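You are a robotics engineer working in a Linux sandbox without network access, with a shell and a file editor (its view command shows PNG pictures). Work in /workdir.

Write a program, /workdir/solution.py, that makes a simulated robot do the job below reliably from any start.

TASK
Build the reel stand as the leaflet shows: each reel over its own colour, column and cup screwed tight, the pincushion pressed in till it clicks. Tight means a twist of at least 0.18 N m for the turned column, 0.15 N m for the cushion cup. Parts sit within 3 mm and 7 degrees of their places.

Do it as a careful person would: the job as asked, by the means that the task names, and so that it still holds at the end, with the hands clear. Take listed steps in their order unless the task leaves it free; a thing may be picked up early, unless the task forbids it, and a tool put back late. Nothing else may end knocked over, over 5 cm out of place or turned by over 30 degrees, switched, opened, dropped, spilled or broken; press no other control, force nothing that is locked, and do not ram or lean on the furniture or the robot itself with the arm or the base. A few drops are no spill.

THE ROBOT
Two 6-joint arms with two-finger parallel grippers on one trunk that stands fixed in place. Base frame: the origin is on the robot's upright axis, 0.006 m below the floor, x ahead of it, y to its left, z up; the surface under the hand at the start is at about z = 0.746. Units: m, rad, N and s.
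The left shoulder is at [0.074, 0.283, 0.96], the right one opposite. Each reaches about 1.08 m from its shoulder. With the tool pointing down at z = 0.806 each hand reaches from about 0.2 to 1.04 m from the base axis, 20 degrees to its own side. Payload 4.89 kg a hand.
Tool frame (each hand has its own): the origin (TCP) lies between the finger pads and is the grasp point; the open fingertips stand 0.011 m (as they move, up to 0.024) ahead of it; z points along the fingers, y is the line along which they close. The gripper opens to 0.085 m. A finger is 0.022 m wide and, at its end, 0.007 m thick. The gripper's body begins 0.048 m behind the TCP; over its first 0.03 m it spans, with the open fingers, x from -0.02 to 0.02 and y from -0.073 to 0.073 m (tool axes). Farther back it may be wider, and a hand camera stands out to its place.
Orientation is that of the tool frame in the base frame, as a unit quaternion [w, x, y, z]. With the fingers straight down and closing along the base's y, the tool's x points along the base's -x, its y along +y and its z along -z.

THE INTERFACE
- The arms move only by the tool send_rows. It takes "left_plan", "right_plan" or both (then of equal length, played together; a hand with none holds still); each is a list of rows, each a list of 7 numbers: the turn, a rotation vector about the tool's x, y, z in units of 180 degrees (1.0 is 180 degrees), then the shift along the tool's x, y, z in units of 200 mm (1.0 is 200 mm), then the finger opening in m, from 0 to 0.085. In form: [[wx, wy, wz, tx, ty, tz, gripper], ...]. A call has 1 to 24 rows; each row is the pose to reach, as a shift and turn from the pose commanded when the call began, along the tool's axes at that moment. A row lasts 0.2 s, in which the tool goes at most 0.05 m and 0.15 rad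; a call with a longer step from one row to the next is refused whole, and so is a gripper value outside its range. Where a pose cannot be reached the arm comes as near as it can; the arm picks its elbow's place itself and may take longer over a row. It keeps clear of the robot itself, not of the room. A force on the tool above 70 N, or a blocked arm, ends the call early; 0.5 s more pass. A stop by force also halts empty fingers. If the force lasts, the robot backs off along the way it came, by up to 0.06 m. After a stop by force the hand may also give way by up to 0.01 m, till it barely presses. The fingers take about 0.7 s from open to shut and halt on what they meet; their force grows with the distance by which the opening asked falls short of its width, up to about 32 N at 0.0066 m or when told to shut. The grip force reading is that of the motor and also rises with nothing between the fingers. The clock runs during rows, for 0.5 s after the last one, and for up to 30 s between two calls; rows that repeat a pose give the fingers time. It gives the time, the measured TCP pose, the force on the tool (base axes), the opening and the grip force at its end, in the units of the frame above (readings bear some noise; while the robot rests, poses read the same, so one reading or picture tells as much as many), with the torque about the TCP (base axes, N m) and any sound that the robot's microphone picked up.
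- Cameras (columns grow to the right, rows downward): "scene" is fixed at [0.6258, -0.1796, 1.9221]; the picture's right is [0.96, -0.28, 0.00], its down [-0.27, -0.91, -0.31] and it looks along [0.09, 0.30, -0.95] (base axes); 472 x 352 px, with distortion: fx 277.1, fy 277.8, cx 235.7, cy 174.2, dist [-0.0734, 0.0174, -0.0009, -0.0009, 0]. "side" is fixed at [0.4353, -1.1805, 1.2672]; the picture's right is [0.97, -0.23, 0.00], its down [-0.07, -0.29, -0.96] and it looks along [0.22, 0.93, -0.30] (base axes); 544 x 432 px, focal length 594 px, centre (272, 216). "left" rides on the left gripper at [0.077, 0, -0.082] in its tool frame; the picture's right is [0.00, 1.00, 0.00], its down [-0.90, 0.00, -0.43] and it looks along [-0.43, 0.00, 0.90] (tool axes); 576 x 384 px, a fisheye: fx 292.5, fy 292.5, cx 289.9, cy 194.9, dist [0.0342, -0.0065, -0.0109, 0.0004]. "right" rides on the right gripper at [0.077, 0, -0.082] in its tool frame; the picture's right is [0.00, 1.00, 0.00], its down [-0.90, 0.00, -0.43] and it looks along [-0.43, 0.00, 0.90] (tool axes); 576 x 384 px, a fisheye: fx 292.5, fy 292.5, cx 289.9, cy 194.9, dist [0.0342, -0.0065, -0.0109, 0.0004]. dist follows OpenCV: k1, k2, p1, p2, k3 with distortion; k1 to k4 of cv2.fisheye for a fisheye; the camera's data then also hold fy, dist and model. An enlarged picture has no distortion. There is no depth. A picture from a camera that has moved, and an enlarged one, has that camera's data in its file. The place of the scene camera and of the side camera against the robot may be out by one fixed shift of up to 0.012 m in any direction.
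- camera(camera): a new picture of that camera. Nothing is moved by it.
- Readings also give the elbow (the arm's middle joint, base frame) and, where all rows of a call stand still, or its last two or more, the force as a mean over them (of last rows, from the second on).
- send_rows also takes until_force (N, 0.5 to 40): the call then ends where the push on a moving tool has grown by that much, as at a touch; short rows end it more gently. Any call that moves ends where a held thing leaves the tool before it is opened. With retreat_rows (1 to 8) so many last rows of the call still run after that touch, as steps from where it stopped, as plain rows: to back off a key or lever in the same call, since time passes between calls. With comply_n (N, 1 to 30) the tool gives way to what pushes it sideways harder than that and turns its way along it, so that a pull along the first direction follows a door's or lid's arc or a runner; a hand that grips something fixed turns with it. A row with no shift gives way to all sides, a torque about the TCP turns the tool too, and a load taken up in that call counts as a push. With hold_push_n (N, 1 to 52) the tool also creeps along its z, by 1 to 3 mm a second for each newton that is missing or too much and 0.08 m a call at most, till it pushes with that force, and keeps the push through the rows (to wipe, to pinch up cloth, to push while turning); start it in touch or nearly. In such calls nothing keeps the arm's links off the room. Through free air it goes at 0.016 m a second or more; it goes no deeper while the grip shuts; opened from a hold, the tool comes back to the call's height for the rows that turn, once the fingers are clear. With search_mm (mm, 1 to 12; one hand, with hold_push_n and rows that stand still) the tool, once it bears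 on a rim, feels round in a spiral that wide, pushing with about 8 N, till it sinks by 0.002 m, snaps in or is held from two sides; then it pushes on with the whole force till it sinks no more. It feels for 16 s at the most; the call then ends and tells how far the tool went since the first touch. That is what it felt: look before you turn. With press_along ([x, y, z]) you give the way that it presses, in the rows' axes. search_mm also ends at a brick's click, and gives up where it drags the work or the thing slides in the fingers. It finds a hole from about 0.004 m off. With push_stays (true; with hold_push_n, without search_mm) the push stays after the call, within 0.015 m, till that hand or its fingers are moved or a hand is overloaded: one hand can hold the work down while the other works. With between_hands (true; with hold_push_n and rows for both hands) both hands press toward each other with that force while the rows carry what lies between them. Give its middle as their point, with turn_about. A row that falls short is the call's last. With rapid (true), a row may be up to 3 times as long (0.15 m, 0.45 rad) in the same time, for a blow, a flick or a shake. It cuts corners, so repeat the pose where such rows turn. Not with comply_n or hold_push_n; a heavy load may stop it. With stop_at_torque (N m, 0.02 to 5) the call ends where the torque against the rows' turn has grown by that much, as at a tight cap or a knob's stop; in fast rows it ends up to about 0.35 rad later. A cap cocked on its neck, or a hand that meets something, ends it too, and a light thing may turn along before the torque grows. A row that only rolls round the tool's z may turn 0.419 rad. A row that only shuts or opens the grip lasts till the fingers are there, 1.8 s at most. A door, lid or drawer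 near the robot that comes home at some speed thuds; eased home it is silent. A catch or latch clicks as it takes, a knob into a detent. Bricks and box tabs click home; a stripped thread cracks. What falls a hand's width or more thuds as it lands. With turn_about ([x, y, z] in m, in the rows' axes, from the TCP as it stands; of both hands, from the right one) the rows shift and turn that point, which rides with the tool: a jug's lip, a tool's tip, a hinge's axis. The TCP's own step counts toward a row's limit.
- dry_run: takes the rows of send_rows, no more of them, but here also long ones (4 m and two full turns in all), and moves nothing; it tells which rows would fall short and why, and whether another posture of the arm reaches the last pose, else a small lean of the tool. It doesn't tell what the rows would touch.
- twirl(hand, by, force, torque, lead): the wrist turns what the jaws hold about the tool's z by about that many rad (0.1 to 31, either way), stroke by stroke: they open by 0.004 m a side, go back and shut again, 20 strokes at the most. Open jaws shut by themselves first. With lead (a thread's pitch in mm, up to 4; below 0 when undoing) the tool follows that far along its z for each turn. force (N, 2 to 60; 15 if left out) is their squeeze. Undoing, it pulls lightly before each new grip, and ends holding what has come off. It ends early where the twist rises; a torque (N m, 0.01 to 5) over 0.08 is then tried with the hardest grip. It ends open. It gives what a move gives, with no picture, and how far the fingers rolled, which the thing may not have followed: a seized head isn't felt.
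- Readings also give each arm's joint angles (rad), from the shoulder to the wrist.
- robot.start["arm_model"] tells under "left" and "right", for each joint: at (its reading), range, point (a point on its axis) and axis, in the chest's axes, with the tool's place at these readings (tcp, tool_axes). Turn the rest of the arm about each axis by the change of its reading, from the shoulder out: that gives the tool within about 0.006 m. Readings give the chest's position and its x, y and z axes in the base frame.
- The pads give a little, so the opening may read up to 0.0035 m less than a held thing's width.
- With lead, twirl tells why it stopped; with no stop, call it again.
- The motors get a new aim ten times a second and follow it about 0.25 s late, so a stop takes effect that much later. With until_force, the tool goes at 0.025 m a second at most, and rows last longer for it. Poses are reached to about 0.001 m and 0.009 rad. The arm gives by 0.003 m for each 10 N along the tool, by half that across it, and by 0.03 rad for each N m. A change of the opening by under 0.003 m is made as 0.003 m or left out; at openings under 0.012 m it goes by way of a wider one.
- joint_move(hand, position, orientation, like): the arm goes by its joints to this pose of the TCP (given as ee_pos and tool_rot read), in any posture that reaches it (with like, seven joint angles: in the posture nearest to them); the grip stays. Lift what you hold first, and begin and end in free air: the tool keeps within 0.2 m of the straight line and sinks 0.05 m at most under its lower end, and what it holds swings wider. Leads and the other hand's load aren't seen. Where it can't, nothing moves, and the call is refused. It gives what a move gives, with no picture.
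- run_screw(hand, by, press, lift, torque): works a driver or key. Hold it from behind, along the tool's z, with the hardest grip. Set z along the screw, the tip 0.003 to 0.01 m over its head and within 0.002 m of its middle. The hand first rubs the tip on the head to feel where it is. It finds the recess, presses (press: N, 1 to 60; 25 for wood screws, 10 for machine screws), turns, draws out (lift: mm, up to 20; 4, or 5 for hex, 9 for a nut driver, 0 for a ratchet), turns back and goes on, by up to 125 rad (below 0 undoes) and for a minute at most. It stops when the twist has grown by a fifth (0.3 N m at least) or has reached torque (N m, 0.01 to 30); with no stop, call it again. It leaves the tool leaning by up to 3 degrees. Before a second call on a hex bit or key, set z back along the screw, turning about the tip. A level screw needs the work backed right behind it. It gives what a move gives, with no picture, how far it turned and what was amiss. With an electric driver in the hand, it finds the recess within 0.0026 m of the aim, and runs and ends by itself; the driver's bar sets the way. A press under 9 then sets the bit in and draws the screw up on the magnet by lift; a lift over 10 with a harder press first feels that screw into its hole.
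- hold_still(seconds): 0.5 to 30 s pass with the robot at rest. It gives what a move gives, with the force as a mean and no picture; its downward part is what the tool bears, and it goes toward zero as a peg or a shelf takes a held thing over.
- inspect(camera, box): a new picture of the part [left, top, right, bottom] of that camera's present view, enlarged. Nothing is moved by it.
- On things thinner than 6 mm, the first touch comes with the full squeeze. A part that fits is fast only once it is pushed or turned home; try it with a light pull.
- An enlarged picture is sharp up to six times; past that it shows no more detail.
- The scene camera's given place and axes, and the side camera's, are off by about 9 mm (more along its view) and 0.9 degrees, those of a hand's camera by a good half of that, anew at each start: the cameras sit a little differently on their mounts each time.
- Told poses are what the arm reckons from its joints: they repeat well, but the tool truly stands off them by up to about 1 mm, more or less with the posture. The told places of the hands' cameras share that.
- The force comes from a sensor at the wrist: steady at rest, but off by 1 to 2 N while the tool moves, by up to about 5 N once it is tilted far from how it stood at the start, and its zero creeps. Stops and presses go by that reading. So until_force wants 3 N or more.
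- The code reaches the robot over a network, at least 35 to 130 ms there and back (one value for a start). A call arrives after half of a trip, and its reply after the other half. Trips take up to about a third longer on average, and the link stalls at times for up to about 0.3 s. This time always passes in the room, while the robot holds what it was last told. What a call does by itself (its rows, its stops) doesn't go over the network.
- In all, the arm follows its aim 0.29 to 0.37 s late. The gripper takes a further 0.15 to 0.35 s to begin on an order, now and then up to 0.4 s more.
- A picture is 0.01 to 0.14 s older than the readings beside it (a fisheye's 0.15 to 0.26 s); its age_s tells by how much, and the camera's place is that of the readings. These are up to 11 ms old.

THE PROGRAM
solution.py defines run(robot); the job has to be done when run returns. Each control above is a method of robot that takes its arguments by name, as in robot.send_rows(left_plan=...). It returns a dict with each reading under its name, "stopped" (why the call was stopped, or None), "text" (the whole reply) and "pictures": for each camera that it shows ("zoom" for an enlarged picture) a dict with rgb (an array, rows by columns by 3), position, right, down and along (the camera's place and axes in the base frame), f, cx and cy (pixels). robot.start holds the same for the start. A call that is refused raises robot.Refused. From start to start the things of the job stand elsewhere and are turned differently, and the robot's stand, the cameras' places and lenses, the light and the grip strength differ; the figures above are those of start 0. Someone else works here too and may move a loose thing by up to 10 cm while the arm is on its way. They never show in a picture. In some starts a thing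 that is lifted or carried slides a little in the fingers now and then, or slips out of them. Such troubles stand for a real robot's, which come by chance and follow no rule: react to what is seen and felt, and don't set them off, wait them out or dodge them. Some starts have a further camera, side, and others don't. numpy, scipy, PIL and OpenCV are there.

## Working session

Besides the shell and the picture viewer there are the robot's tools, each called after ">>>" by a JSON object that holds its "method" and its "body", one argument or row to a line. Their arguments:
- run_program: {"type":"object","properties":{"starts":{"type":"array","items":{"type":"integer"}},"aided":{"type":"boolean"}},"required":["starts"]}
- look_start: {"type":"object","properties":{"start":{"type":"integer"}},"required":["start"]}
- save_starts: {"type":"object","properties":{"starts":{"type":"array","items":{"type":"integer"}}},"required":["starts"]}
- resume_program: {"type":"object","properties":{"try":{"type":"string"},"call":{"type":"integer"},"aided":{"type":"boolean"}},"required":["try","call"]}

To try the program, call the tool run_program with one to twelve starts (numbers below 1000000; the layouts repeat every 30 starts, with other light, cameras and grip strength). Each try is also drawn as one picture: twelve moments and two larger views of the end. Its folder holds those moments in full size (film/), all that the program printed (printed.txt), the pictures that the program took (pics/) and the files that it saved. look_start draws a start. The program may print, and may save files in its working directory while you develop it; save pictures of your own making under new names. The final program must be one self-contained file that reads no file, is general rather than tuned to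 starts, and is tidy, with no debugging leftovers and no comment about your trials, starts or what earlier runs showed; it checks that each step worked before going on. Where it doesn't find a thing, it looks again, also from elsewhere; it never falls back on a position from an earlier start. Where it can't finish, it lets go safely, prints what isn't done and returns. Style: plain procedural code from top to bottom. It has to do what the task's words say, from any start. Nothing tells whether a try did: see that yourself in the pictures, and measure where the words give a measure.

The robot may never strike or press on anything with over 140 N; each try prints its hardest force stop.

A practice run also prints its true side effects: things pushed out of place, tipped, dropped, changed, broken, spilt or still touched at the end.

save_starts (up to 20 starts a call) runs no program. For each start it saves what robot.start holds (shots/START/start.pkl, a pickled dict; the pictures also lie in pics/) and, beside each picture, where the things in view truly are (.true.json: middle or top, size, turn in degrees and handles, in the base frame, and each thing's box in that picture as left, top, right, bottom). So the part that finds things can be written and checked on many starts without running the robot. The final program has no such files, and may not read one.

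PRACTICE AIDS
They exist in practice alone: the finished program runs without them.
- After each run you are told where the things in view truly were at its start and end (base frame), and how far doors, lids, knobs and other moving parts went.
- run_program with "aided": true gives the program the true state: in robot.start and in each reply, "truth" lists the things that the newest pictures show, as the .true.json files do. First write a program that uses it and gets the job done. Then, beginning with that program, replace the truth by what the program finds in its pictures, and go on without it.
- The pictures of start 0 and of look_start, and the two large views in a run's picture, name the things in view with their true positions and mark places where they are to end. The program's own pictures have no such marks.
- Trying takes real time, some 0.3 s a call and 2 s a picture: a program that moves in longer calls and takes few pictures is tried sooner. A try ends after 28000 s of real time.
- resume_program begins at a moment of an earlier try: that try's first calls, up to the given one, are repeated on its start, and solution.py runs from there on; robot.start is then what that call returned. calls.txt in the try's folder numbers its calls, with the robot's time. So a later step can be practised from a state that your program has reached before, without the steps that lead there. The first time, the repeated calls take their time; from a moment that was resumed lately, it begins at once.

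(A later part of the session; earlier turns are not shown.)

```bash
cd /workdir; cat dev/p6_job.py
```

```text
# ---------------------------------------------------------------- finding out what lies where

def calibrate(hand):
    """Finds how the hand's camera sits on its mount, from five views of the foot."""
    centre, views = middle("foot", state["things"]["foot"]), []
    for slant, roll in ((40, -1.5), (15, -0.7), (45, 0.01), (40, 1.5), (30, 0.7)):
        views += look(centre, 0.09, 0.22, [hand], slant, views, ["foot"], roll)
    if len(views) < 4:
        return False
    score, pose = best_of(search("foot", [view], [centre], 0.03) for view in views)
    if score < FOUND:
        return False
    for reach in (0.03, 0.012):
        pose, found = fit("foot", pose, views, (0.1, 0.1, 0.1, 0.02, 0.02, 0.02), reach, calibrate=True)
    if np.median(found) < 0.36 or found.min() < 0.22:
        state["camera_error"][hand] = np.eye(4)
        return False
    state["things"]["foot"] = pose
    return True


def fit_board(views):
    """The board's exact pose. The foot's lowest point lies on the board or on the table."""
    lowest, results = to_base(state["things"]["foot"], SHAPES["foot"]["hull"])[:, 2].min(), []
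    level = (1e-6, 1e-6, 0.05, 0.03, 0.03, 1e-5)
    for top in (lowest, lowest - TABLE[1][2]):
        board = shifted(state["board"], (top - state["board"][2, 3]) * UP)
        board = fit("board", board, views, level, spread=0.02)[0]
        for axis in (0, 1):
            fits = [fit("board", shifted(board, k * RIM * board[:3, axis]), views, level, spread=2 * MM)
                    for k in range(-3, 4)]
            score, board = best_of((found.mean(), fitted) for fitted, found in fits)
        results.append((score, board))
    return best_of(results)[1]


def take_stock(views, places):
    """Seeks every loose part that these wide views don't show where it was."""
    things = state["things"]
    for name in ("foot", "tier", "column", "dish", "cup", "pincushion", "washer") + REELS + PINS:
        if name in state["built"] or name in things and not showing(views, middle(name, things[name])):
            continue
        if name not in things or refit(name, things[name], views, SNUG)[0] < 0.25:
            score, pose = search(name, views, places, 0.045)
            if score > FOUND:
                things[name] = pose


def get_bearings():
    """Finds the board, calibrates the hands' cameras and finds the parts."""
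    for hand in SIDE:
        travel(hand, park_pose(hand))
        state["working"] = None
    scene = make_view(command("camera", camera="scene")["pictures"]["scene"])
    state["board"] = find_board([scene], ROUGH_BOARD_HEIGHT, 0.005)[1]
    waiting = ["right", "left"]
    for slant in (24, 12, 36, 24):
        views, places = survey(slant)
        score, foot = best_of([(0, None)] + [search("foot", [view], places, 0.045) for view in views[2:-2]])
        if score > FOUND:
            state["things"]["foot"] = foot
            waiting = list(itertools.dropwhile(calibrate, waiting))
        if not waiting:
            state["board"] = fit_board(views)
            state["things"].update(zip(PINS, frame(origin=to_base(state["board"], BLOCK_HOLES))))
            take_stock(views, places)
            return True
    return False


def cloth_round(name, views):
    """Points round a part that lies among the clothes at which the views show cloth."""
    steps = np.linspace(-0.06, 0.06, 41)
    points = middle(name, state["things"][name]) + grid(steps, steps, -0.005)
    shown = np.array([in_sight(view, points, state["things"]) for view in views])
    colours = np.vstack([sample(view, points[None]) for view in views])
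    dyed = np.max([colour_match(dye, colours) for dye in ("mustard", "olive", "blue")], axis=0) > 0.6
    return points[(dyed | ~shown).all(0) & shown.any(0) & among_clothes(name)]


def examine(name, hands):
    """Looks closely where a loose part should lie, and tells whether it is there."""
    pose = state["things"][name]
    centre = middle(name, pose)
    views = look_twice(centre, shape_of(name)["size"] + 0.03, 0.22, hands, [name])
    score, pose = best_of([refit(name, pose, views), search(name, views, [centre], 0.025)])
    if score > FOUND:
        state["things"][name] = pose
        state["cloth"] = cloth_round(name, views)
    return score > FOUND


def look_around(centre):
    """Two wide views of the surroundings of a point, and the places to search in them."""
    centre = np.r_[centre[:2], state["board"][2, 3] + 0.015]
    steps = np.linspace(-0.12, 0.12, 4)
    return look_twice(centre, 0.17, 0.36, SIDE, PARTS), centre + grid(steps, steps)


def seek(name):
    """Finds a part that isn't where it should be: round about there, then all over the table."""
    things = state["things"]
    for slant in (None, 24, 38, 10) if name in things else (24, 38, 10):
        views, places = survey(slant) if slant else look_around(middle(name, things[name]))
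        if "tier" in state["built"]:
            places = np.vstack([places, to_base(things["tier"], SPOTS + 0.012 * UP)])
        take_stock(views, places)
        not_at = []
        while len(not_at) < 3:
            score, pose = search(name, views, places, 0.045, not_at)
            if score < 0.2:
                break
            things[name] = pose
            if examine(name, SIDE):
                return True
            not_at.append(middle(name, things.pop(name)))
    return False


def turn_tier_to_colours(pose, views):
    """The tier's pose turned about its axis so that each spot lies on its own colour."""
    turned = pose @ frame(spins(120))
    scores = np.array([spot_scores(one, views) for one in turned])
    orders = [state["spot_colours"]] if state["spot_colours"] else itertools.permutations(range(4))
    order = max(orders, key=lambda colours: scores[:, range(4), colours].sum(1).max())
    return turned[scores[:, range(4), order].sum(1).argmax()], order


def follow_stand(views, reach):
    """Finds the stand as a whole, which may have been shifted or turned. Tells whether it was seen."""
    things, order = state["things"], None
    anchor = "tier" if "tier" in state["built"] else "foot"
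    guesses = [things[anchor], refit(anchor, things[anchor], views, LEVEL, reach)[1]]
    if anchor == "tier":
        pose, order = turn_tier_to_colours(best_of(refit(anchor, guess, views, LEVEL) for guess in guesses)[1], views)
        guesses += [pose @ frame(turn(angle * UP)) for angle in (-0.1, 0, 0.1)]
    fits = [fit(anchor, guess, views, LEVEL, riders=state["built"]) for guess in guesses if views]
    score, pose = best_of([(0, None)] + [(found.mean(), fitted) for fitted, found in fits])
    if score > FOUND:
        state["spot_colours"] = order
        motion = pose @ np.linalg.inv(things[anchor])
        things.update({name: motion @ things[name] for name in state["built"]})
    return score > FOUND


def check_stand(hand, focus):
    """Measures the stand and its uppermost parts anew with this hand's camera. Gives those seen."""
    things, built = state["things"], state["built"]
    state["seen"], state["stand_seen_by"] = [], None
    for _ in range(3):
        views = look_twice(middle(focus, things[focus]), 0.1, 0.22, [hand], [focus, "foot", "tier"])
        if follow_stand(views, 0.03):
            state["stand_seen_by"] = hand
            break
        follow_stand(look_twice(things["foot"][:3, 3], 0.2, 0.42, SIDE, PARTS), 0.13)
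    for name in built[1:] if state["stand_seen_by"] else ():
        if name not in map(base_of, built[1:]):
            seated = frame(things[name][:3, :3], seat_of(name)[1][:3, 3])
            score, pose = best_of(refit(name, guess, views, SNUG) for guess in (things[name], seated))
            if score > FOUND:
                things[name] = pose
                state["seen"].append(name)
    return state["seen"]


# ---------------------------------------------------------------- building

def base_of(name):
    return PINS[state["spot_colours"].index(REELS.index(name))] if name in REELS else SEATS[kind_of(name)][0]


def seat_of(name):
    """The goal of a part on the stand."""
    _, height, entry = SEATS[kind_of(name)]
    aside = SPOTS[PINS.index(name)] * [1, 1, 0] if name in PINS else 0
    seat, mouth = to_base(state["things"][base_of(name)], aside + np.outer([height, height + entry], MM * UP))
    return 0, frame(origin=np.r_[mouth[:2], seat[2]]), entry * MM


def sits(name, proud=2.5 * MM):
    pose = state["things"][name]
    x, y, z = pose[:3, 3] - seat_of(name)[1][:3, 3]
    return np.hypot(x, y) < 3 * MM and abs(z) < proud and tilt_of(pose) < 6


def goals_of(name, attempt):
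    """Where the part may go next. From among the clothes it is only just lifted onto the board, so
    that a fold caught with it isn't dragged far."""
    if name == "foot":
        return stand_sites()
    if among_clothes(name):
        return spare_places(name, near=middle(name, state["things"][name]))
    return [seat_of(name)] + spare_places(name, 20 * (attempt + 1))


def set_aside(name):
    plan = plan_move(name, SIDE, spare_places(name))
    plan = plan and examine(name, [plan["hand"]]) and plan_move(name, [plan["hand"]], spare_places(name))
    return bool(plan) and move_part(name, plan)


def make_room(name):
    """Sets aside one of the loose parts that are nearest to this one or to the stand."""
    things = state["things"]
    gaps = {other: min(np.linalg.norm((middle(other, pose) - middle(near, things[near]))[:2]) - shape_of(near)["size"]
                       for near in (name, "foot")) - shape_of(other)["size"]
            for other, pose in others_than(name, *state["built"], *PINS).items()}
    return any(set_aside(other) for other in sorted(gaps, key=gaps.get) if gaps[other] < 0.04)


def add_part(name):
    """Brings a part to its place, by way of the board where it needs a new grip or the other hand."""
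    things = state["things"]
    state["failures"].clear()
    for attempt in range(12):
        if name not in things and not seek(name):
            return False
        if not goals_of(name, attempt):
            state["built"].append(name)
            return True
        plan = plan_move(name, SIDE, goals_of(name, attempt))
        hands = [plan["hand"]] if plan else list(SIDE)
        if plan and state["built"] and state["stand_seen_by"] != plan["hand"]:
            check_stand(plan["hand"], base_of(name))
            if not state["stand_seen_by"]:
                return False
        if not examine(name, hands):
            if not seek(name):
                return False
            continue
        if name != "foot" and sits(name, 5 * MM):
            state["built"].append(name)
            return True
        if name in REELS and not make_sure_of(base_of(name)):
            return False
        plan = plan_move(name, hands, goals_of(name, attempt))
        if not plan:
            if len(hands) > 1:
                make_room(name)
        elif not move_part(name, plan):
            state["stand_seen_by"] = None
            take_stock(*look_around(middle(name, things[name])))
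        elif name != "foot" and np.array_equal(plan["goal"][1], seat_of(name)[1]):
            state["built"].append(name)
            if name in check_stand(plan["hand"], name) and sits(name, 5 * MM):
                return True
            state["built"].pop()
    return False


def make_sure_of(name):
    """Examines a built part that the last look at the stand didn't show, and puts it back if it is off."""
    if name in state["seen"] or name in check_stand(state["working"], name):
        return True
    state["built"].remove(name)
    return add_part(name)


def from_above(name):
    """The hand and the tool pose that grip a built part straight from above."""
    grip, choices = grips(kind_of(name))[0][:1], []
    for hand in SIDE:
        costs, tools = grip_costs(hand, name, seat_of(name)[1], grip, 0.03)
        choices.append((-costs[0] - 8 * (hand != state["stand_seen_by"]), hand, tools[0]))
    return best_of(choices)[1:]


def twist_reached(hand, angle, torque):
    stopped = command("twirl", hand=hand, by=angle, lead=1.1, torque=torque)["stopped"]
    state["opening"][hand] = float(read(hand, "opening"))
    return "twist" in (stopped or "")


def screw_tight(name):
    """Runs a part down its thread with a light twist, then tightens it."""
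    for _ in range(5):
        hand, tool = from_above(name)
        tight = False
        if hand == state["stand_seen_by"] and reach_round(hand, name, shifted(tool, 2 * MM * UP)):
            run_down = twist_reached(hand, 31, 0.07) or not state["reading"]["stopped"] and twist_reached(hand, 12, 0.07)
            tight = run_down and twist_reached(hand, 0.5, TIGHTENING_TORQUES[name])
            let_go(hand, name)
        if name in check_stand(hand, name) and tight and sits(name, 1.8 * MM):
            return True
    return False


def clicked():
    return any("snap" in sound or "click" in sound for sound in state["sounds"])


def press_home(name):
    """Presses on the part with both fingertips, harder and harder till it clicks."""
    for _ in range(3):
        if clicked():
            break
        hand, tool = from_above(name)
        tool[2, 3] = state["things"][name][2, 3] + shape_of(name)["height"] + fingertip(0.02)
        set_fingers(hand, 0.02)
        if travel(hand, shifted(tool, 0.015 * UP)):
            if go_straight(hand, shifted(tool, -0.01 * UP), 0.003, until_force=5):
                for force in (15, 25, 35, 45, 52):
                    if not clicked():
                        send(hand, [tool_pose(hand)] * 12, hold_push_n=force)
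            withdraw(hand, 0.04 * UP)
        check_stand(hand, name)
    return clicked() and sits(name)


def build(name):
    state["sounds"].clear()
    if not add_part(name):
        return False
    if name in TIGHTENING_TORQUES:
        return screw_tight(name)
    return name != "pincushion" or press_home(name)


def run(robot):
    state.clear()
    state.update(robot=robot, reading=robot.start, things={}, built=[], held={}, failures=[], sounds=[],
                 working=None, stand_seen_by=None, spot_colours=None, cloth=np.zeros((0, 3)),
                 opening=dict.fromkeys(SIDE, 0.085),
                 camera_error=dict.fromkeys(SIDE, np.eye(4)))
    state["lens"] = {hand: make_view(robot.start["pictures"][hand], hand) for hand in SIDE}
    done = list(itertools.takewhile(build, PARTS)) if get_bearings() else []
    missing = [name for name in PARTS if name not in done or name in REELS and not make_sure_of(name)]
    if state["working"]:
        travel(state["working"], park_pose(state["working"]))
    print("Not done: " + ", ".join(missing) if missing else "The reel stand is built.")
```

```bash
cd /workdir; cat dev/p2_pictures.py dev/p3_fit.py dev/p4_search.py
```

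```text
# ---------------------------------------------------------------- pictures

def make_view(picture, hand=None):
    axes = np.c_[picture["right"], picture["down"], picture["along"]]
    view = dict(picture, hand=hand, blurred={},
                told=frame(Rotation.from_matrix(axes).as_matrix(), np.array(picture["position"])))
    if hand:
        view.update(tool=tool_pose(hand), opening=float(read(hand, "opening")))
    return view


def camera_pose(view):
    return view["told"] @ state["camera_error"].get(view["hand"], np.eye(4))


def eye_of(view):
    return camera_pose(view)[:3, 3]


def project(view, points):
    local = to_local(camera_pose(view), points)
    flat = local[..., :2] / np.maximum(local[..., 2:], 0.001)
    if view.get("dist") is not None:
        k, r = view["dist"], np.linalg.norm(flat, axis=-1, keepdims=True) + 1e-9
        if view["model"] == "fisheye":
            flat = flat * np.arctan(r) / r * np.polyval([*k[::-1], 1], np.arctan(r) ** 2)
        else:
            flat = flat * np.polyval([k[4], k[1], k[0], 1], np.minimum(r, 1.3) ** 2)
    return flat * [view["f"], view.get("fy", view["f"])] + [view["cx"], view["cy"]]


def sample(view, points, blur=1.0):
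    """The picture's colours at a 2-D array of points; NaN outside the picture."""
    if blur not in view["blurred"]:
        view["blurred"][blur] = cv2.GaussianBlur(view["rgb"].astype("f4"), (0, 0), blur)
    pixels = np.clip(project(view, points), -9, 9999).astype("f4")
    return cv2.remap(view["blurred"][blur], pixels, None, cv2.INTER_LINEAR, borderValue=(np.nan,) * 3)


def in_sight(view, points, screens):
    """Which points lie in the picture and behind neither the fingers nor the screening parts."""
    pixels, eye = project(view, points), eye_of(view)
    shown = ((pixels > 4) & (pixels < np.array(view["rgb"].shape[1::-1]) - 5)).all(1)
    half, tip = view["opening"] / 2 - 0.0005, fingertip(view["opening"]) + 0.001
    local, local_eye = to_local(view["tool"], points), to_local(view["tool"], eye)
    for box in (((-0.012, half, tip - 0.04), (0.012, half + 0.016, tip)),
                ((-0.02, half - 0.001, -0.06), (0.02, half + 0.035, tip - 0.037)),
                ((-0.02, 0, -0.08), (0.02, 0.07, -0.044))):
        for mirror in ((1, 1, 1), (1, -1, 1)):
            shown &= ~box_hides(box, local * mirror, local_eye * mirror)
    for name, pose in screens.items():
        offset = np.cross(middle(name, pose) - points, unit(eye - points))
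        near = shown & (dot(offset, offset) < shape_of(name)["size"] ** 2)
        if near.any():
            shown[near] = ~part_hides(name, pose, points[near], eye)
    return shown


def enlarge(hand, target, radius):
    """A list with an enlarged view of the ball round the target, from where the hand is now."""
    lens = dict(state["lens"][hand])
    lens["told"] = tool_pose(hand) @ np.linalg.inv(lens["tool"]) @ lens["told"]
    facing = tip_over(UP, unit(target - eye_of(lens)))
    pixels = project(lens, target + radius * directions(90, 12) @ facing.T)
    size = np.array(lens["rgb"].shape[1::-1])
    low = np.clip(pixels.min(0), 0, size - 40)
    box = np.r_[low, np.clip(pixels.max(0), low + 40, size)].astype(int).tolist()
    picture = command("inspect", camera=hand, box=box)["pictures"].get("zoom")
    return [make_view(picture, hand)] if picture else []


def effort(hand, poses):
    """Roughly the seconds that the hand needs to get to each pose."""
    now = tool_pose(hand)
    roll = arm_layout(hand, np.concatenate([now[None], poses]))[1]
    swing = np.radians(angle_between(poses[:, :3, 2], now[:3, 2]))
    return (np.linalg.norm(poses[:, :3, 3] - now[:3, 3], axis=1) / 0.3
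            + np.hypot(swing, roll[1:] - roll[0]) / 0.7 + 4 * (hand != state["working"]))


def look(target, radius, distance, hands=tuple(SIDE), slant=25, earlier=(), ignore=(), roll=0):
    """Takes a hand camera to a free place that sees the target at about this slant from the
    vertical, from another direction than the earlier views, and gives a list with its view."""
    toward_eye = np.vstack([directions(tilt, count) for tilt, count in
                            ((0, 1), (12, 6), (24, 12), (36, 12), (48, 12), (60, 12))])
    sight_lines = target + toward_eye[:, None] * np.linspace(0.03, distance, 12)[:, None]
    hidden = sphere_clearance(np.dstack([sight_lines, np.zeros(sight_lines.shape[:2])]), ignore) < 0.012
    price = abs(angle_between(toward_eye, UP) - slant) / 6 + 12 * hidden
    for view in earlier:
        price += np.maximum(42 - angle_between(toward_eye, unit(eye_of(view) - target)), 0) / 2
    rotations = tip_over(UP, -toward_eye)[:, None] @ spins(12) @ tip_over(CLEAR_VIEW, UP)
    choices = []
    for hand in hands:
        lens, spheres = state["lens"][hand], hand_spheres(state["opening"][hand])
        origins = target + distance * toward_eye[:, None] - rotations @ to_local(lens["tool"], eye_of(lens))
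        poses = frame(rotations, origins).reshape(-1, 4, 4)
        cost = (np.repeat(price, 12) + effort(hand, poses) + strain(hand, poses)
                + (4 if roll else 0.6) * abs(arm_layout(hand, poses)[1] - roll) + 1000 * (headroom(poses, spheres) < 0))
        best = np.argsort(cost)[:150]
        usable = (clearance(hand, poses[best], spheres) > 0.02) & (cost[best] < 1000)
        choices += [(cost[i], hand, poses[i]) for i in best[usable]]
    for _, hand, pose in sorted(choices, key=lambda choice: choice[0])[:12]:
        before = state["reading"]
        if travel(hand, pose):
            return enlarge(hand, target, radius)
        if state["reading"] is not before and state["reading"]["stopped"]:
            break
    return []


def look_twice(target, radius, distance, hands, ignore):
    """Two views of the target from different sides, or none."""
    views = []
    for slant in (38, 22, 30, 30):
        views += look(target, radius, distance, hands, slant, views, ignore)
        if len(views) == 2:
            return views
    return []


def find_board(views, height, cell):
    """The pose of the bright board in a plan view laid together from the views, and a score to 1."""
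    half = int(1.1 / cell)
    steps = np.arange(-half, half + 1) * cell
    grid = np.dstack([*np.meshgrid(steps + 0.7, steps), np.full((len(steps),) * 2, height)])
    plan = np.fmax.reduce([np.log(sample(view, grid, 0.5)[..., 1:].mean(2) + 10) for view in views])
    wide, long = (round(size / cell) for size in BOARD[1][:2])
    best = (-1, None)
    for angle in np.arange(-60, 60.1, 1.0):
        warp = cv2.getRotationMatrix2D((half, half), angle, 1)
        turned = cv2.warpAffine(plan, warp, plan.shape, borderValue=np.nan)
        score = 0
        for axis, size, window, weight in ((1, wide, (1, 2 * long), 0.32), (0, long, (2 * wide, 1), 0.18)):
            step = np.nan_to_num(np.tanh(6 * (np.roll(turned, -2, axis) - np.roll(turned, 2, axis))))
            step = cv2.blur(step, window)
            score = score + weight * (np.roll(step, size, axis) - np.roll(step, -size, axis))
        _, peak, _, place = cv2.minMaxLoc(cv2.blur(score, (3, 3)))
        if peak > best[0]:
            x, y = (cv2.invertAffineTransform(warp) @ [*place, 1] - half) * cell
            best = (peak, frame(turn(np.radians(angle) * UP), np.array([x + 0.7, y, height])))
    return best


def grid(xs, ys, height=0.0):
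    return np.array([(x, y, height) for x in xs for y in ys])


def survey(slant=24):
    """Wide views of the whole board and the table round it, and the places to search in them."""
    targets = [(0.11 * side * (-1) ** row - 0.01, y, 0)
               for row, y in enumerate(np.linspace(0.43, -0.43, 5)) for side in (-1, 1)]
    views = []
    for target in to_base(state["board"], np.array(targets)):
        views += look(target, 0.17, 0.42, slant=slant)
    return views, to_base(state["board"], grid(np.linspace(-0.2, 0.2, 6), np.linspace(-0.55, 0.55, 15), 0.015))
# ---------------------------------------------------------------- fitting a part to pictures

def edge_offsets(view, points, tangents, spread):
    """For each edge point: the direction across the edge, how far that way the picture has an
    edge, and how clear and near that edge is, from 0 to 1."""
    sight = points - eye_of(view)
    across = unit(np.cross(sight, tangents))
    along = unit(np.cross(across, sight))
    pixel = np.median(np.linalg.norm(sight, axis=1)) / view["f"]
    spread = max(spread, 1.2 * pixel)
    blur = float(np.clip(round(spread / pixel / 4), 1, 4))
    step = 0.6 * blur * pixel
    reach = int(2.5 * spread / step) + 3
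    steps = np.arange(-reach, reach + 1) * step
    lines = points[:, None] + steps[:, None] * across[:, None]
    strips = [sample(view, lines + k * step * along[:, None], blur) for k in (-3, -1, 1, 3)]
    colours = np.mean(strips, axis=0)
    contrast = np.linalg.norm(colours[:, 2:] - colours[:, :-2], axis=2)
    before, here, after = contrast[:, :-2], contrast[:, 1:-1], contrast[:, 2:]
    peak = (here > before) & (here > after)
    offsets = steps[2:-2] + np.where(peak, step / 2 * (before - after) / (before - 2 * here + after - 1e-6), 0)
    faint = (4 + 0.03 * colours[:, 2:-2].mean(2)) / (here + 0.1)
    askew = np.linalg.norm(strips[2] - strips[1], axis=2)[:, 2:-2] / (here + 0.1)
    weights = np.where(peak, np.exp(-5 * askew ** 2 - 0.5 * (offsets / spread) ** 2) / (1 + faint ** 2), 0)
    return across, dot(weights ** 2, offsets) / (dot(weights, weights) + 1e-9), weights.max(1)


def others_than(*names):
    return {name: pose for name, pose in state["things"].items() if name not in names}


def visible_edges(parts, view):
    """Points and tangents of these parts' edges that nothing hides in the view."""
    edges = []
    for name, pose in parts.items():
        points, tangents = part_edges(name, pose, eye_of(view))
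        screens = state["things"] | parts
        del screens[name]
        edges.append(np.hstack([points, tangents])[in_sight(view, points, screens)])
    return np.hsplit(np.vstack(edges), 2)


def fit(name, pose, views, leeway, reach=0, spread=3 * MM, axes=np.eye(3), calibrate=False, riders=()):
    """Turns and shifts a pose till the edges of the part, and of the parts riding on it, lie on the
    pictured ones. The part as a whole is at first sought within the reach, then its edges within
    the spread. The leeway is the expected error about and along the axes. Gives the pose and the
    share of the edges found in each view."""
    hand, centre = views[0]["hand"], middle(name, pose)
    body = {rider: np.linalg.inv(state["things"][name]) @ state["things"][rider] for rider in riders}
    body[name] = np.eye(4)
    mount = state["camera_error"][hand]
    mount_leeway = np.repeat([0.01, 0.005], 3) * (1 if calibrate else 1e-4)
    stiffness = np.r_[leeway, mount_leeway, np.full(3 * len(views), 0.3 * MM)] ** -2.0
    change = np.zeros(len(stiffness))
    for i, view in enumerate(views if reach else ()):
        sight, offset = match(name, view, centre, reach, pose[None, :3, 2])[1][0], eye_of(view) - centre
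        change[12 + 3 * i:15 + 3 * i] = offset - sight * dot(offset, sight)
    for spread in np.r_[np.geomspace(spread, 0.3 * MM, int(4 + spread / MM)), 0.3 * MM]:
        fitted = pose_about(name, turn(axes @ change[:3]) @ pose[:3, :3], centre + axes @ change[3:6])
        if calibrate:
            state["camera_error"][hand] = mount @ frame(turn(change[6:9]), change[9:12])
        system, pull, found = np.diag(stiffness), -stiffness * change, np.zeros(len(views))
        for i, view in enumerate(views):
            own, camera = slice(12 + 3 * i, 15 + 3 * i), camera_pose(view)
            points, tangents = visible_edges({part: shifted(fitted, change[own]) @ body[part] for part in body}, view)
            if len(points) < 10:
                continue
            across, offsets, weights = edge_offsets(view, points, tangents, spread)
            slopes = np.zeros((len(points), len(change)))
            slopes[:, :3] = np.cross(points - middle(name, fitted), across) @ axes
            slopes[:, 3:6] = across @ axes
            slopes[:, 6:9] = np.cross(camera[:3, 3] - points, across) @ camera[:3, :3]
            slopes[:, 9:12] = -across @ camera[:3, :3]
            slopes[:, own] = across
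            weighted = slopes.T * (weights / (0.5 * MM + spread)) ** 2
            system, pull, found[i] = system + weighted @ slopes, pull + weighted @ offsets, weights.mean()
        change += np.linalg.solve(system, pull)
    return fitted, found


# ---------------------------------------------------------------- searching pictures for a part

# Hue and its spread in degrees, the least saturation, and how well a white glare suits.
TINTS = {"b": (45, 20, 0.5, 0.6), "w": (18, 15, 0.4, 0.2), "v": (310, 42, 0.25, 0), "c": (42, 28, 0.1, 1),
         "blue": (220, 24, 0.3, 0), "green": (128, 36, 0.25, 0), "yellow": (51, 18, 0.45, 0.6),
         "red": (3, 13, 0.35, 0), "mustard": (52, 18, 0.6, 0), "olive": (110, 45, 0.3, 0)}


def colour_match(material, colours):
    """From 0 to 1, how well each colour of a 2-D array suits the material."""
    hue, saturation, value = cv2.split(cv2.cvtColor(np.nan_to_num(colours), cv2.COLOR_RGB2HSV))
    pale = np.clip((0.5 - saturation) / 0.2, 0, 1)
    if material == "i":
        return pale * np.clip((180 - value) / 50, 0, 1) * (value > 0)
    tint, spread, least, glare = TINTS[material]
    suits = np.exp(-(((hue - tint + 180) % 360 - 180) / spread) ** 4) * np.clip(2 * saturation / least - 1, 0, 1)
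    return np.maximum(suits, glare * pale * np.clip((value - 170) / 30, 0, 1))


def facing_skin(name, pose, eye):
    """Surface points that show from the eye, and their materials."""
    shape = shape_of(name)
    points, normals = to_base(pose, shape["skin"][:, :3]), shape["skin"][:, 3:] @ pose[:3, :3].T
    shown = (dot(normals, unit(eye - points)) > 0.3) & ~part_hides(name, pose, points, eye)
    return points[shown], np.where(shape["materials"] == "t", name.split()[0], shape["materials"])[shown]


@functools.cache
def template(name, angle, distance):
    """The part's edges and skin as complex numbers in mm, seen at this angle to its axis."""
    pose, eye = pose_about(name, turn([0, np.radians(angle), 0]), np.zeros(3)), distance * UP

    def flat(points):
        return (points[:, 0] + 1j * points[:, 1]) / (1 - points[:, 2] / eye[2]) / MM

    points, tangents = part_edges(name, pose, eye)
    skin, materials = facing_skin(name, pose, eye)
    some, few = (np.linspace(0, len(these) - 1, count).astype(int) for these, count in ((points, 90), (skin, 30)))
    return flat(points[some]), (flat(points + MM * tangents) - flat(points))[some], flat(skin[few]), materials[few]


def match(name, view, place, reach, axes, taken=()):
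    """Slides the part's template over the picture round a place, for each direction of its axis,
    but not onto the taken points. Gives the scores and the lines of sight to the part's middle."""
    eye, shape = eye_of(view), shape_of(name)
    plane, distance = tip_over(UP, unit(eye - place)), np.linalg.norm(eye - place)
    rough_distance = 1 / np.clip(round(1 / distance), 1, int(0.7 / shape["size"]))
    size = int(rough_distance * np.tan(np.arcsin(shape["size"] / rough_distance)) / MM) + 2
    reach = int(reach / MM)
    steps = np.arange(-size - reach, size + reach + 1) * MM
    blur = max(round(0.5 * MM * view["f"] / distance), 0.7)
    patch = sample(view, place + np.dstack(np.meshgrid(steps, steps)) @ plane[:, :2].T, blur)
    down, right = np.nan_to_num(np.gradient(patch, axis=(0, 1)))
    edges = cv2.GaussianBlur(np.dstack([dot(down, down) - dot(right, right), -2 * dot(down, right)]), (0, 0), 0.6)
    strength = np.linalg.norm(edges, axis=2) + 1e-6
    clear = strength / (strength + (3 + 0.03 * np.nan_to_num(patch).mean(2)) ** 2)
    layers = np.array([cv2.dilate(clear * np.maximum(edges @ way[:2].astype("f4") / strength, 0) ** 2, None)
                       for way in directions(90, 12)])
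    materials = sorted({name.split()[0] if material == "t" else material for material in shape["materials"]})
    layers = [*np.maximum(layers - 0.5 * np.roll(layers, 6, 0), 0), *(colour_match(m, patch) for m in materials)]
    windows = sliding_window_view((np.array(layers) * 255).astype("u1"), (2 * reach + 1,) * 2, (1, 2))

    def mean_under(layer, points):
        points = np.round(points) + size * (1 + 1j)
        return windows[layer, points.imag.astype(int), points.real.astype(int)].sum(0, "u2") / (255 * len(points))

    scores, shifts, vacant = [], [], np.ones(windows.shape[-2:])
    for x, y, z in (np.reshape(taken, (-1, 3)) - place) @ plane:
        cv2.circle(vacant, [round(v / (1 - z / distance) / MM) + reach for v in (x, y)], 8, 0, -1)
    for x, y, z in axes @ plane:
        angle = 5 * round(np.degrees(np.arctan2(np.hypot(x, y), z)) / 5)
        points, tangents, skin, skin_materials = template(name, angle, rough_distance)
        turned = np.exp(1j * np.arctan2(y, x))
        outline = mean_under(np.round(np.angle(tangents * turned) * 12 / np.pi).astype(int) % 12, points * turned)
        colour = mean_under(12 + np.searchsorted(materials, skin_materials), skin * turned)
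        _, score, _, peak = cv2.minMaxLoc(vacant * outline * (0.2 + 0.8 * colour))
        scores.append(score)
        shifts.append(peak)
    return np.array(scores), unit(place + (np.array(shifts) - reach) * MM @ plane[:, :2].T - eye)


def likeness(name, pose, views, edges_found):
    """From 0 to 1, how much the pictures look like the part at this pose, by edges and colours."""
    scores, weights, by_colour = [], [], 0.3 if name in state["built"] else 0.8
    for view, found in zip(views, edges_found):
        skin, materials = facing_skin(name, pose, eye_of(view))
        shown, colours = in_sight(view, skin, others_than(name)), sample(view, skin[None])
        suits = sum(colour_match(m, colours)[0] * (materials == m) for m in set(materials))
        telling = shown * np.where(materials == "c", 0.2, 1)
        scores.append(found * (1 - by_colour + by_colour * dot(suits, telling) / max(telling.sum(), 1)))
        weights.append(shown.mean() ** 2)
    return dot(np.array(scores), weights) / max(sum(weights), 0.3)


def resting_axes(name):
    size = shape_of(name)["size"]
    return np.vstack([directions(tilt, 1 + int(1100 * size * np.sin(np.radians(tilt))))
                      for tilt in RESTING_TILTS[kind_of(name)]])


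def spot_scores(pose, views):
    """How well each of the tier's four spots (rows) suits each colour (columns)."""
    rings = to_base(pose, SPOTS[:, None] + 14 * MM * directions(90, 12))
    return np.array([sum((colour_match(colour, sample(view, rings)).mean(1) for view in views), np.zeros(4))
                     for colour in COLOURS]).T


def sightings(name, views, places, reach, not_at):
    """Resting poses at which the part's template suits one of the pictures, the best first."""
    axes, guesses = resting_axes(name), []
    taken = [middle(*other) for other in others_than(name).items()] + list(not_at)
    for place in places:
        for view in showing(views, place)[:2]:
            scores, sights = match(name, view, place, reach, axes, taken)
            best = {np.argmax(scores * (axes[:, 2] == level)) for level in set(axes[:, 2])}
            guesses += [(scores[i], axes[i], eye_of(view), sights[i], place) for i in best]
    for _, axis, eye, sight, centre in sorted(guesses, key=lambda guess: -guess[0]):
        for _ in range(3):
            pose = pose_about(name, tip_over(UP, axis), eye + sight * (centre[2] - eye[2]) / sight[2])
            centre = middle(name, resting(name, pose))
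        line = centre + np.outer(np.linspace(-0.02, 0.02, 21), sight)
        if all(part_distance(*other, line).min() > 2 * MM for other in others_than(name).items()):
            yield pose


def showing(views, point):
    """The views that show the point, those with it near their middle first."""
    return sorted((view for view in views if in_sight(view, point[None], {})[0]),
                  key=lambda view: np.linalg.norm(project(view, point) - np.array(view["rgb"].shape[1::-1]) / 2))


def refit(name, pose, views, leeway=LOOSE, reach=0):
    """The likeness and the pose that a fit to the views gives, starting from this pose."""
    seeing = showing(views, middle(name, pose))[:3]
    if not seeing:
        return 0.0, pose
    pose, edges_found = fit(name, pose, seeing, leeway, reach)
    return likeness(name, pose, seeing, edges_found), pose


def best_of(results):
    return max(results, key=lambda result: result[0])


def search(name, views, places, reach, not_at=()):
    """The likeness and the pose of what looks most like the loose part near these places."""
    found = [(0.0, None)]
    for count, pose in enumerate(sightings(name, views, places, reach, not_at)):
        if count >= (12 if best_of(found)[0] > 0.42 else 40):
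            break
        if name == "tier":
            seeing = showing(views, middle(name, pose))[:3]
            pose = max(pose @ frame(spins(120)[:30]), key=lambda turned: spot_scores(turned, seeing).max(0).sum())
        for slide in (0, 0.02):
            score, fitted = refit(name, pose, views, reach=slide)
            sunk = max(resting(name, fitted)[2, 3] - fitted[2, 3], 0)
            found.append((score / (1 + (sunk / (0.05 if name == "foot" else 0.015)) ** 4), fitted))
    return best_of(found)
```

```bash
cd /workdir; cat dev/x_debug.py dev/x_drop.py dev/lib.py dev/ed.py dev/lg.sh dev/build.sh dev/show.py dev/stats.py; ls runs | tail -30
```

```text
import pickle, time, traceback
np.set_printoptions(suppress=True, linewidth=200, precision=1)
LOG = open('log.txt', 'w'); TRUTH = {}; NOTES = []; KEEP = []; T0 = time.time(); LIMIT = 3300
def log(*a):
    print('[%d %.0f]' % (Proxy.n, state['reading']['clock']), *a, file=LOG, flush=True)
def note(s): NOTES.append('%s@%d' % (s, Proxy.n)); log('NOTE', s)
class Proxy:
    n = 0
    def __init__(s, robot):
        s.r = robot; s.start = robot.start; s.Refused = robot.Refused; s.note(robot.start)
    def note(s, r):
        for k in set(t['name'] for t in r.get('truth') or []):
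            TRUTH[k.split()[-1]] = [t for t in r['truth'] if t['name'] == k]
    def __getattr__(s, tool):
        def call(**a):
            if time.time() - T0 > LIMIT: raise RuntimeError('watchdog')
            try: r = getattr(s.r, tool)(**a)
            except s.Refused as e: note('REFUSED'); log(tool, str(e)[:300]); raise
            Proxy.n += 1; s.note(r); state['reading'] = state['reading'] | r
            opts = {k: v for k, v in a.items() if not k.endswith('_plan') and k not in ('seconds', 'hand', 'press_along')}
            if r['stopped'] or 'heard' in r['text'] or (opts and tool not in ('inspect', 'camera')):
                h = a.get('hand') or ('left' if 'left_plan' in a else 'right' if 'right_plan' in a else state['working'])
                extra = ' | '.join(l for l in r['text'].split('\n') if l.strip() and not l.startswith(('left_', 'right_', 'chest', 'clock', 'truth', 'left joints', 'right joints', 'stops so far')))
                extra = re.sub(r'; the commanded pose[^|]*|stopped in row \d+( \(\w+ hand\))?: ', '', extra).replace('the force on the tool changed by as much as was asked', 'touch')
                log('     ', tool[:5], *opts.values(), 'p', np.array(r[h + '_ee_pos']) * 1e3, 'F', np.array(r[h + '_wrist_force']), 'o', r[h + '_opening'], 'STOP' * bool(r['stopped']), extra[:500])
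                if r['stopped'] and not opts: note('STOP:' + extra[:28])
                for snd in re.findall('heard: (.*)', r['text']):
                    if 'snap' not in snd: note(snd[:20])
            return r
        return call
def err(name, pose):
    if kind_of(name) not in TRUTH: return 'at %s tilt %.1f' % (middle(name, pose) * 1e3, tilt_of(pose))
    t = min(TRUTH[kind_of(name)], key=lambda t: np.linalg.norm(middle(name, pose) - t['centre']))
    return 'at %s err %s tilt %.1f/%s' % ((middle(name, pose) * 1e3).round(), (middle(name, pose) - t['centre']) * 1e3, tilt_of(pose), t.get('tilt'))
def snapshot():
    return {k: (v.copy() if hasattr(v, 'copy') else v) for k, v in state.items() if k not in ('robot', 'reading', 'lens')}
def wrap(name, before=None, after=None):
    f = globals()[name]
    def g(*a, **k):
        b = before(*a, **k) if before else None
        r = f(*a, **k)
        if after: after(r, b, *a, **k)
        return r
    globals()[name] = g
LAST = {}
def a_enlarge(r, b, *a):
    for v in r: KEEP.append(dict(n=Proxy.n, state=snapshot(), truth=dict(TRUTH), view=dict(v, blurred={}, rgb=cv2.imencode('.jpg', v['rgb'], [1, 95])[1])))
wrap('enlarge', after=a_enlarge)
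wrap('refit', after=lambda r, b, name, *a, **k: LAST.setdefault(name, []).append(r[0]))
wrap('fit', after=lambda r, b, name, *a, **k: LAST.setdefault('whole' if k.get('riders') else 'fit', []).append(r[1].mean() if k.get('riders') else r[1]))
def clear(*a): LAST.clear()
def a_examine(r, b, name, hands):
    log('examine', name, state['working'], '%.2f' % max(LAST.get(name, [0])), err(name, state['things'][name]))
    if not r: note('unseen ' + name)
wrap('examine', clear, a_examine)
def off(n): return (state['things'][n] - seat_of(n)[1])[:3, 3] * 1e3 if n != 'foot' else ''
def a_check(r, b, hand, focus):
    n = state['built'][-1]
    log('stand', hand, '%02.0f:' % (100 * max(LAST.get('whole', [0]))), ' '.join('%02.0f' % (100 * max(LAST[k][-2:])) for k in state['built'] if k in LAST), n, 'off', off(n), err(n, state['things'][n]), 'moved', (state['things']['foot'] - b)[:3, 3] * 1e3)
    if n not in r and n != 'foot': note('notonstand ' + n)
wrap('check_stand', lambda h, f: clear() or state['things']['foot'], a_check)
def a_hold(r, b, hand):
    name, hold = state['held'][hand]; d = (middle(name, hold) - middle(name, b)) * 1e3; a = angle_between(hold[:3, 2], b[:3, 2])
    log('  hold', r, ' '.join('%.2f' % q[0] for q in LAST.get('fit', [])), 'o', read(hand, 'opening'), 'moved', d, '%.1f' % a, err(name, tool_pose(hand) @ hold))
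    if not r: note('lost ' + name)
    elif np.linalg.norm(d) > 3.5 or a > 7: note('slid %s %.0f %.0f' % (name, np.linalg.norm(d), a))
wrap('measure_hold', lambda h: clear() or state['held'][h][1], a_hold)
def b_move(name, plan):
    g = np.linalg.inv(plan['start']) @ plan['tool']; w, h, _ = np.array(GRIPS[kind_of(name)]) * MM
    log('move', name, plan['hand'], 'pitch %.0f lean %.0f' % (angle_between(g[:3, 2], -UP), angle_between(plan['tool'][:3, 2], -UP)), 'pad', (to_local(g, h * UP) - fingertip(w) * UP)[::2] * 1e3, 'to', plan['goal'][1][:3, 3] * 1e3, 'T%.0f' % tilt_of(plan['goal'][1]), 'entry', plan['goal'][2])
wrap('move_part', b_move, lambda r, b, name, plan: r or note('movefail ' + name))
wrap('reach_round', clear, lambda r, b, hand, name, tool: log('  reach', r, ['%.2f' % q[0] for q in LAST.get('fit', [])], (tool_pose(hand) - tool)[:3, 3] * 1e3))
def a_lower(r, b, hand, goal, entry):
    log('  lower', r, ((tool_pose(hand) @ state['held'][hand][1]) - goal)[:3, 3] * 1e3)
    if not r: note('lowerfail ' + state['held'][hand][0])
wrap('lower', after=a_lower)
wrap('route', after=lambda r, b, *a: r is None and log('  noroute'))
wrap('calibrate', clear, lambda r, b, hand: log('calibrate', hand, r, (LAST.get('fit', [0])[-1] * 100), err('foot', state['things']['foot'])))
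wrap('seek', after=lambda r, b, name: note('seek %s %s' % (name, r)))
wrap('make_room', after=lambda r, b, name: note('room %s %s' % (name, r)))
def a_stock(r, b, *a):
    log('stock', 'missing', [n for n in PARTS if n not in state['things']], 'new', ' '.join('%s%sT%.0f' % (n[:4], (to_local(state['board'], middle(n, p))[:2] * 100).round().astype(int), tilt_of(p)) for n, p in state['things'].items() if b.get(n) is not p))
wrap('take_stock', lambda *a: dict(state['things']), a_stock)
def b_build(name):
    log('BUILD', 'real', round(time.time() - T0), name); pickle.dump(dict(snapshot(), lens=state['lens']), open('state%d.pkl' % Proxy.n, 'wb'))
wrap('build', b_build)
_run = run
def run(robot):
    try: _run(Proxy(robot))
    except Exception: print(traceback.format_exc()[-600:])
    print('; '.join(NOTES)[:300])
    pickle.dump(KEEP, open('keep.pkl', 'wb'))

# practice only: let go of each part once in mid carry
DROPPED = set(); _follow = follow; RNG = None
def follow(hand, path, step=0.045, **options):
    global RNG
    if hand in state['held'] and len(path) > 30 and state['held'][hand][0] not in DROPPED:
        name = state['held'][hand][0]; DROPPED.add(name)
        RNG = RNG or np.random.default_rng(int(abs(state['board'][:3, 3]).sum() * 200))
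        if RNG.random() < DROP_CHANCE.get(kind_of(name), 0):
            k = RNG.integers(8, 48); _follow(hand, path[:k], step)
            command('send_rows', **{hand + '_plan': [[0, 0, 0, 0, 0, 0, GRIPS[kind_of(name)][0] * MM + 0.008]] * 5})
            command('send_rows', **{hand + '_plan': [[0, 0, 0, 0, 0, 0, 0]] * 5})
            note('DROP %s' % name); log('dropped at', (tool_pose(hand)[:3, 3] - state['board'][2, 3] * UP) * 1e3, k)
            return 'dropped'
    return _follow(hand, path, step, **options)
DROP_CHANCE = dict(foot=.3, washer=.6, tier=.5, column=.6, pin=.4, reel=.3, dish=.7, cup=.7, pincushion=.7)
import sys, glob, pickle, time
for f in sorted(glob.glob('/workdir/dev/p[0-9]_*.py')):
    exec(compile(open(f).read(), f, 'exec'))
np.set_printoptions(suppress=True, linewidth=200, precision=2)
def draw(view, name, pose, img=None, col=(0,255,255), screens={}):
    if img is None: img = view['rgb'].copy()
    P, T = part_edges(name, pose, eye_of(view))
    P = P[in_sight(view, P, screens)]
    for x, y in np.round(project(view, P)).astype(int):
        img[y:y+2, x:x+2] = col
    return img
def sheet(ims, cols, path='/workdir/pics/a.png', size=None):
    if size: ims = [cv2.resize(m, (size, size), interpolation=cv2.INTER_AREA) for m in ims]
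    h = max(m.shape[0] for m in ims); w = max(m.shape[1] for m in ims)
    M = np.zeros((h * ((len(ims) + cols - 1) // cols), w * min(cols, len(ims)), 3), 'u1')
    for i, m in enumerate(ims): M[i // cols * h:i // cols * h + m.shape[0], i % cols * w:i % cols * w + m.shape[1]] = m
    cv2.imwrite(path, M[..., ::-1])
def load_keep(run):
    K = pickle.load(open('/workdir/runs/%s/keep.pkl' % run, 'rb'))
    return K
def view_of(k):
    return dict(k['view'], rgb=cv2.imdecode(k['view']['rgb'], 1), blurred={})
def restore(k):
    state.clear(); state['spot_colours'] = None; state['cloth'] = np.zeros((0, 3)); state.update({a: (b.copy() if hasattr(b, 'copy') else b) for a, b in k['state'].items()})
def terr(k, name, pose):
    t = min(k['truth'][kind_of(name)], key=lambda t: np.linalg.norm(middle(name, pose) - t['centre']))
    return (middle(name, pose) - t['centre']) * 1e3
def calls_of(run, word):
    return [int(l[1:].split()[0]) for l in open('/workdir/runs/%s/log.txt' % run) if l.split('] ', 1)[-1].strip().startswith(word)]
import glob
def sub(old, new, count=1):
    hits=[f for f in sorted(glob.glob('/workdir/dev/p[0-9]_*.py'))+['/workdir/dev/x_debug.py'] if old in open(f).read()]
    assert len(hits)==1, (hits, old[:60])
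    s=open(hits[0]).read(); assert s.count(old)==count, (s.count(old), old[:60])
    open(hits[0],'w').write(s.replace(old,new))
def func(name, new):
    import re
    for f in sorted(glob.glob('/workdir/dev/p[0-9]_*.py')):
        s=open(f).read(); m=re.search(r'^def %s\(.*?(?=\n\n\n|\n*\Z)'%name, s, re.S|re.M)
        if m: open(f,'w').write(s[:m.start()]+new.strip('\n')+s[m.end():]); return
    raise KeyError(name)
awk -v a=$2 -v b=$3 '{n=substr($1,2)+0} n>=a && n<=b' /workdir/runs/$1/log.txt | grep -v NOTE | cut -c1-${4:-210}
cd /workdir; cat dev/p[0-9]_*.py dev/x_debug.py "$@" > solution.py
exec(open('/workdir/dev/lib.py').read())
size=int(sys.argv[1]); ims=[]
for a in sys.argv[2:]:
    run,rng=a.split(':'); lo,hi=map(int,(rng+'-'+rng).split('-')[:2])
    for k in load_keep(run):
        if lo<=k['n']<=hi:
            m=cv2.resize(view_of(k)['rgb'],(size,size),interpolation=cv2.INTER_AREA); cv2.putText(m,str(k['n']),(3,16),0,0.55,(255,0,255),2); ims.append(m)
sheet(ims,max(1,1200//size))
import sys,glob,re,collections,numpy as np
S=collections.defaultdict(list)
def vec(l,k):
    m=re.search(k+r' \[([^\]]*)\]',l); return np.array(m.group(1).split(),float) if m else np.zeros(3)
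for f in sorted(sum((glob.glob('/workdir/runs/%s*/log.txt'%a) for a in sys.argv[1:]),[])):
    s=f.split('start')[1].split('/')[0]; cur=''
    for l in open(f):
        n=l[1:].split()[0]; b=l.split('] ',1)[-1].strip(); w=b.split(); tag=f'{s}@{n}'
        if w[0]=='BUILD': cur=w[-1]
        if w[0]=='calibrate' and w[2]=='True': S['calib min'].append((vec(b,'True').min()/100,tag))
        if w[0]=='examine':
            S['examine '+cur].append((float(re.search(r'(left|right) ([\d.]+)',b).group(2)),tag)); S['-examine xy'].append((-np.hypot(*vec(b,'err')[:2]),tag+cur)); S['-examine z'].append((-abs(vec(b,'err')[2]),tag+cur))
        if w[0]=='reach' and "'" in b: S['reach'].append((float(b.split("'")[1]),tag+cur))
        if w[0]=='hold' and w[1]=='True':
            S['hold'].append((max(map(float,w[2:5])),tag+cur)); S['-hold xy'].append((-np.hypot(*vec(b,'err')[:2]),tag+cur)); S['-hold moved'].append((-np.linalg.norm(vec(b,'moved')),tag+cur))
        if w[0]=='stand':
            nums=re.match(r'stand \w+ (\d+): ([\d ]*)',b); S['stand whole'].append((int(nums.group(1))/100,tag+cur))
            if nums.group(2).split(): S['stand '+cur].append((int(nums.group(2).split()[-1])/100,tag))
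            S['-stand off xy'].append((-np.hypot(*vec(b,'off')[:2]),tag+cur)); S['-stand moved'].append((-np.linalg.norm(vec(b,'moved')[:2]),tag+cur))
        if b.startswith('send_ 9 5'): S['searches'].append((float('sank' in b),tag+cur))
for k in sorted(S): print('%-18s n%3d med %.2f |'%(k,len(S[k]),abs(np.median([v for v,_ in S[k]]))),'  '.join('%.2f %s'%(abs(v),t) for v,t in sorted(S[k])[:12 if k=='searches' else 4]))
017_start120
017_start122
017_start149
017_start8
018_start120
018_start8
019_start121
019_start122
019_start125
019_start126
019_start133
019_start135
019_start138
019_start139
019_start146
019_start147
019_start148
020_start123
020_start124
020_start125
020_start127
020_start129
020_start130
020_start131
020_start134
020_start136
020_start141
020_start143
020_start149
x019_start149
```

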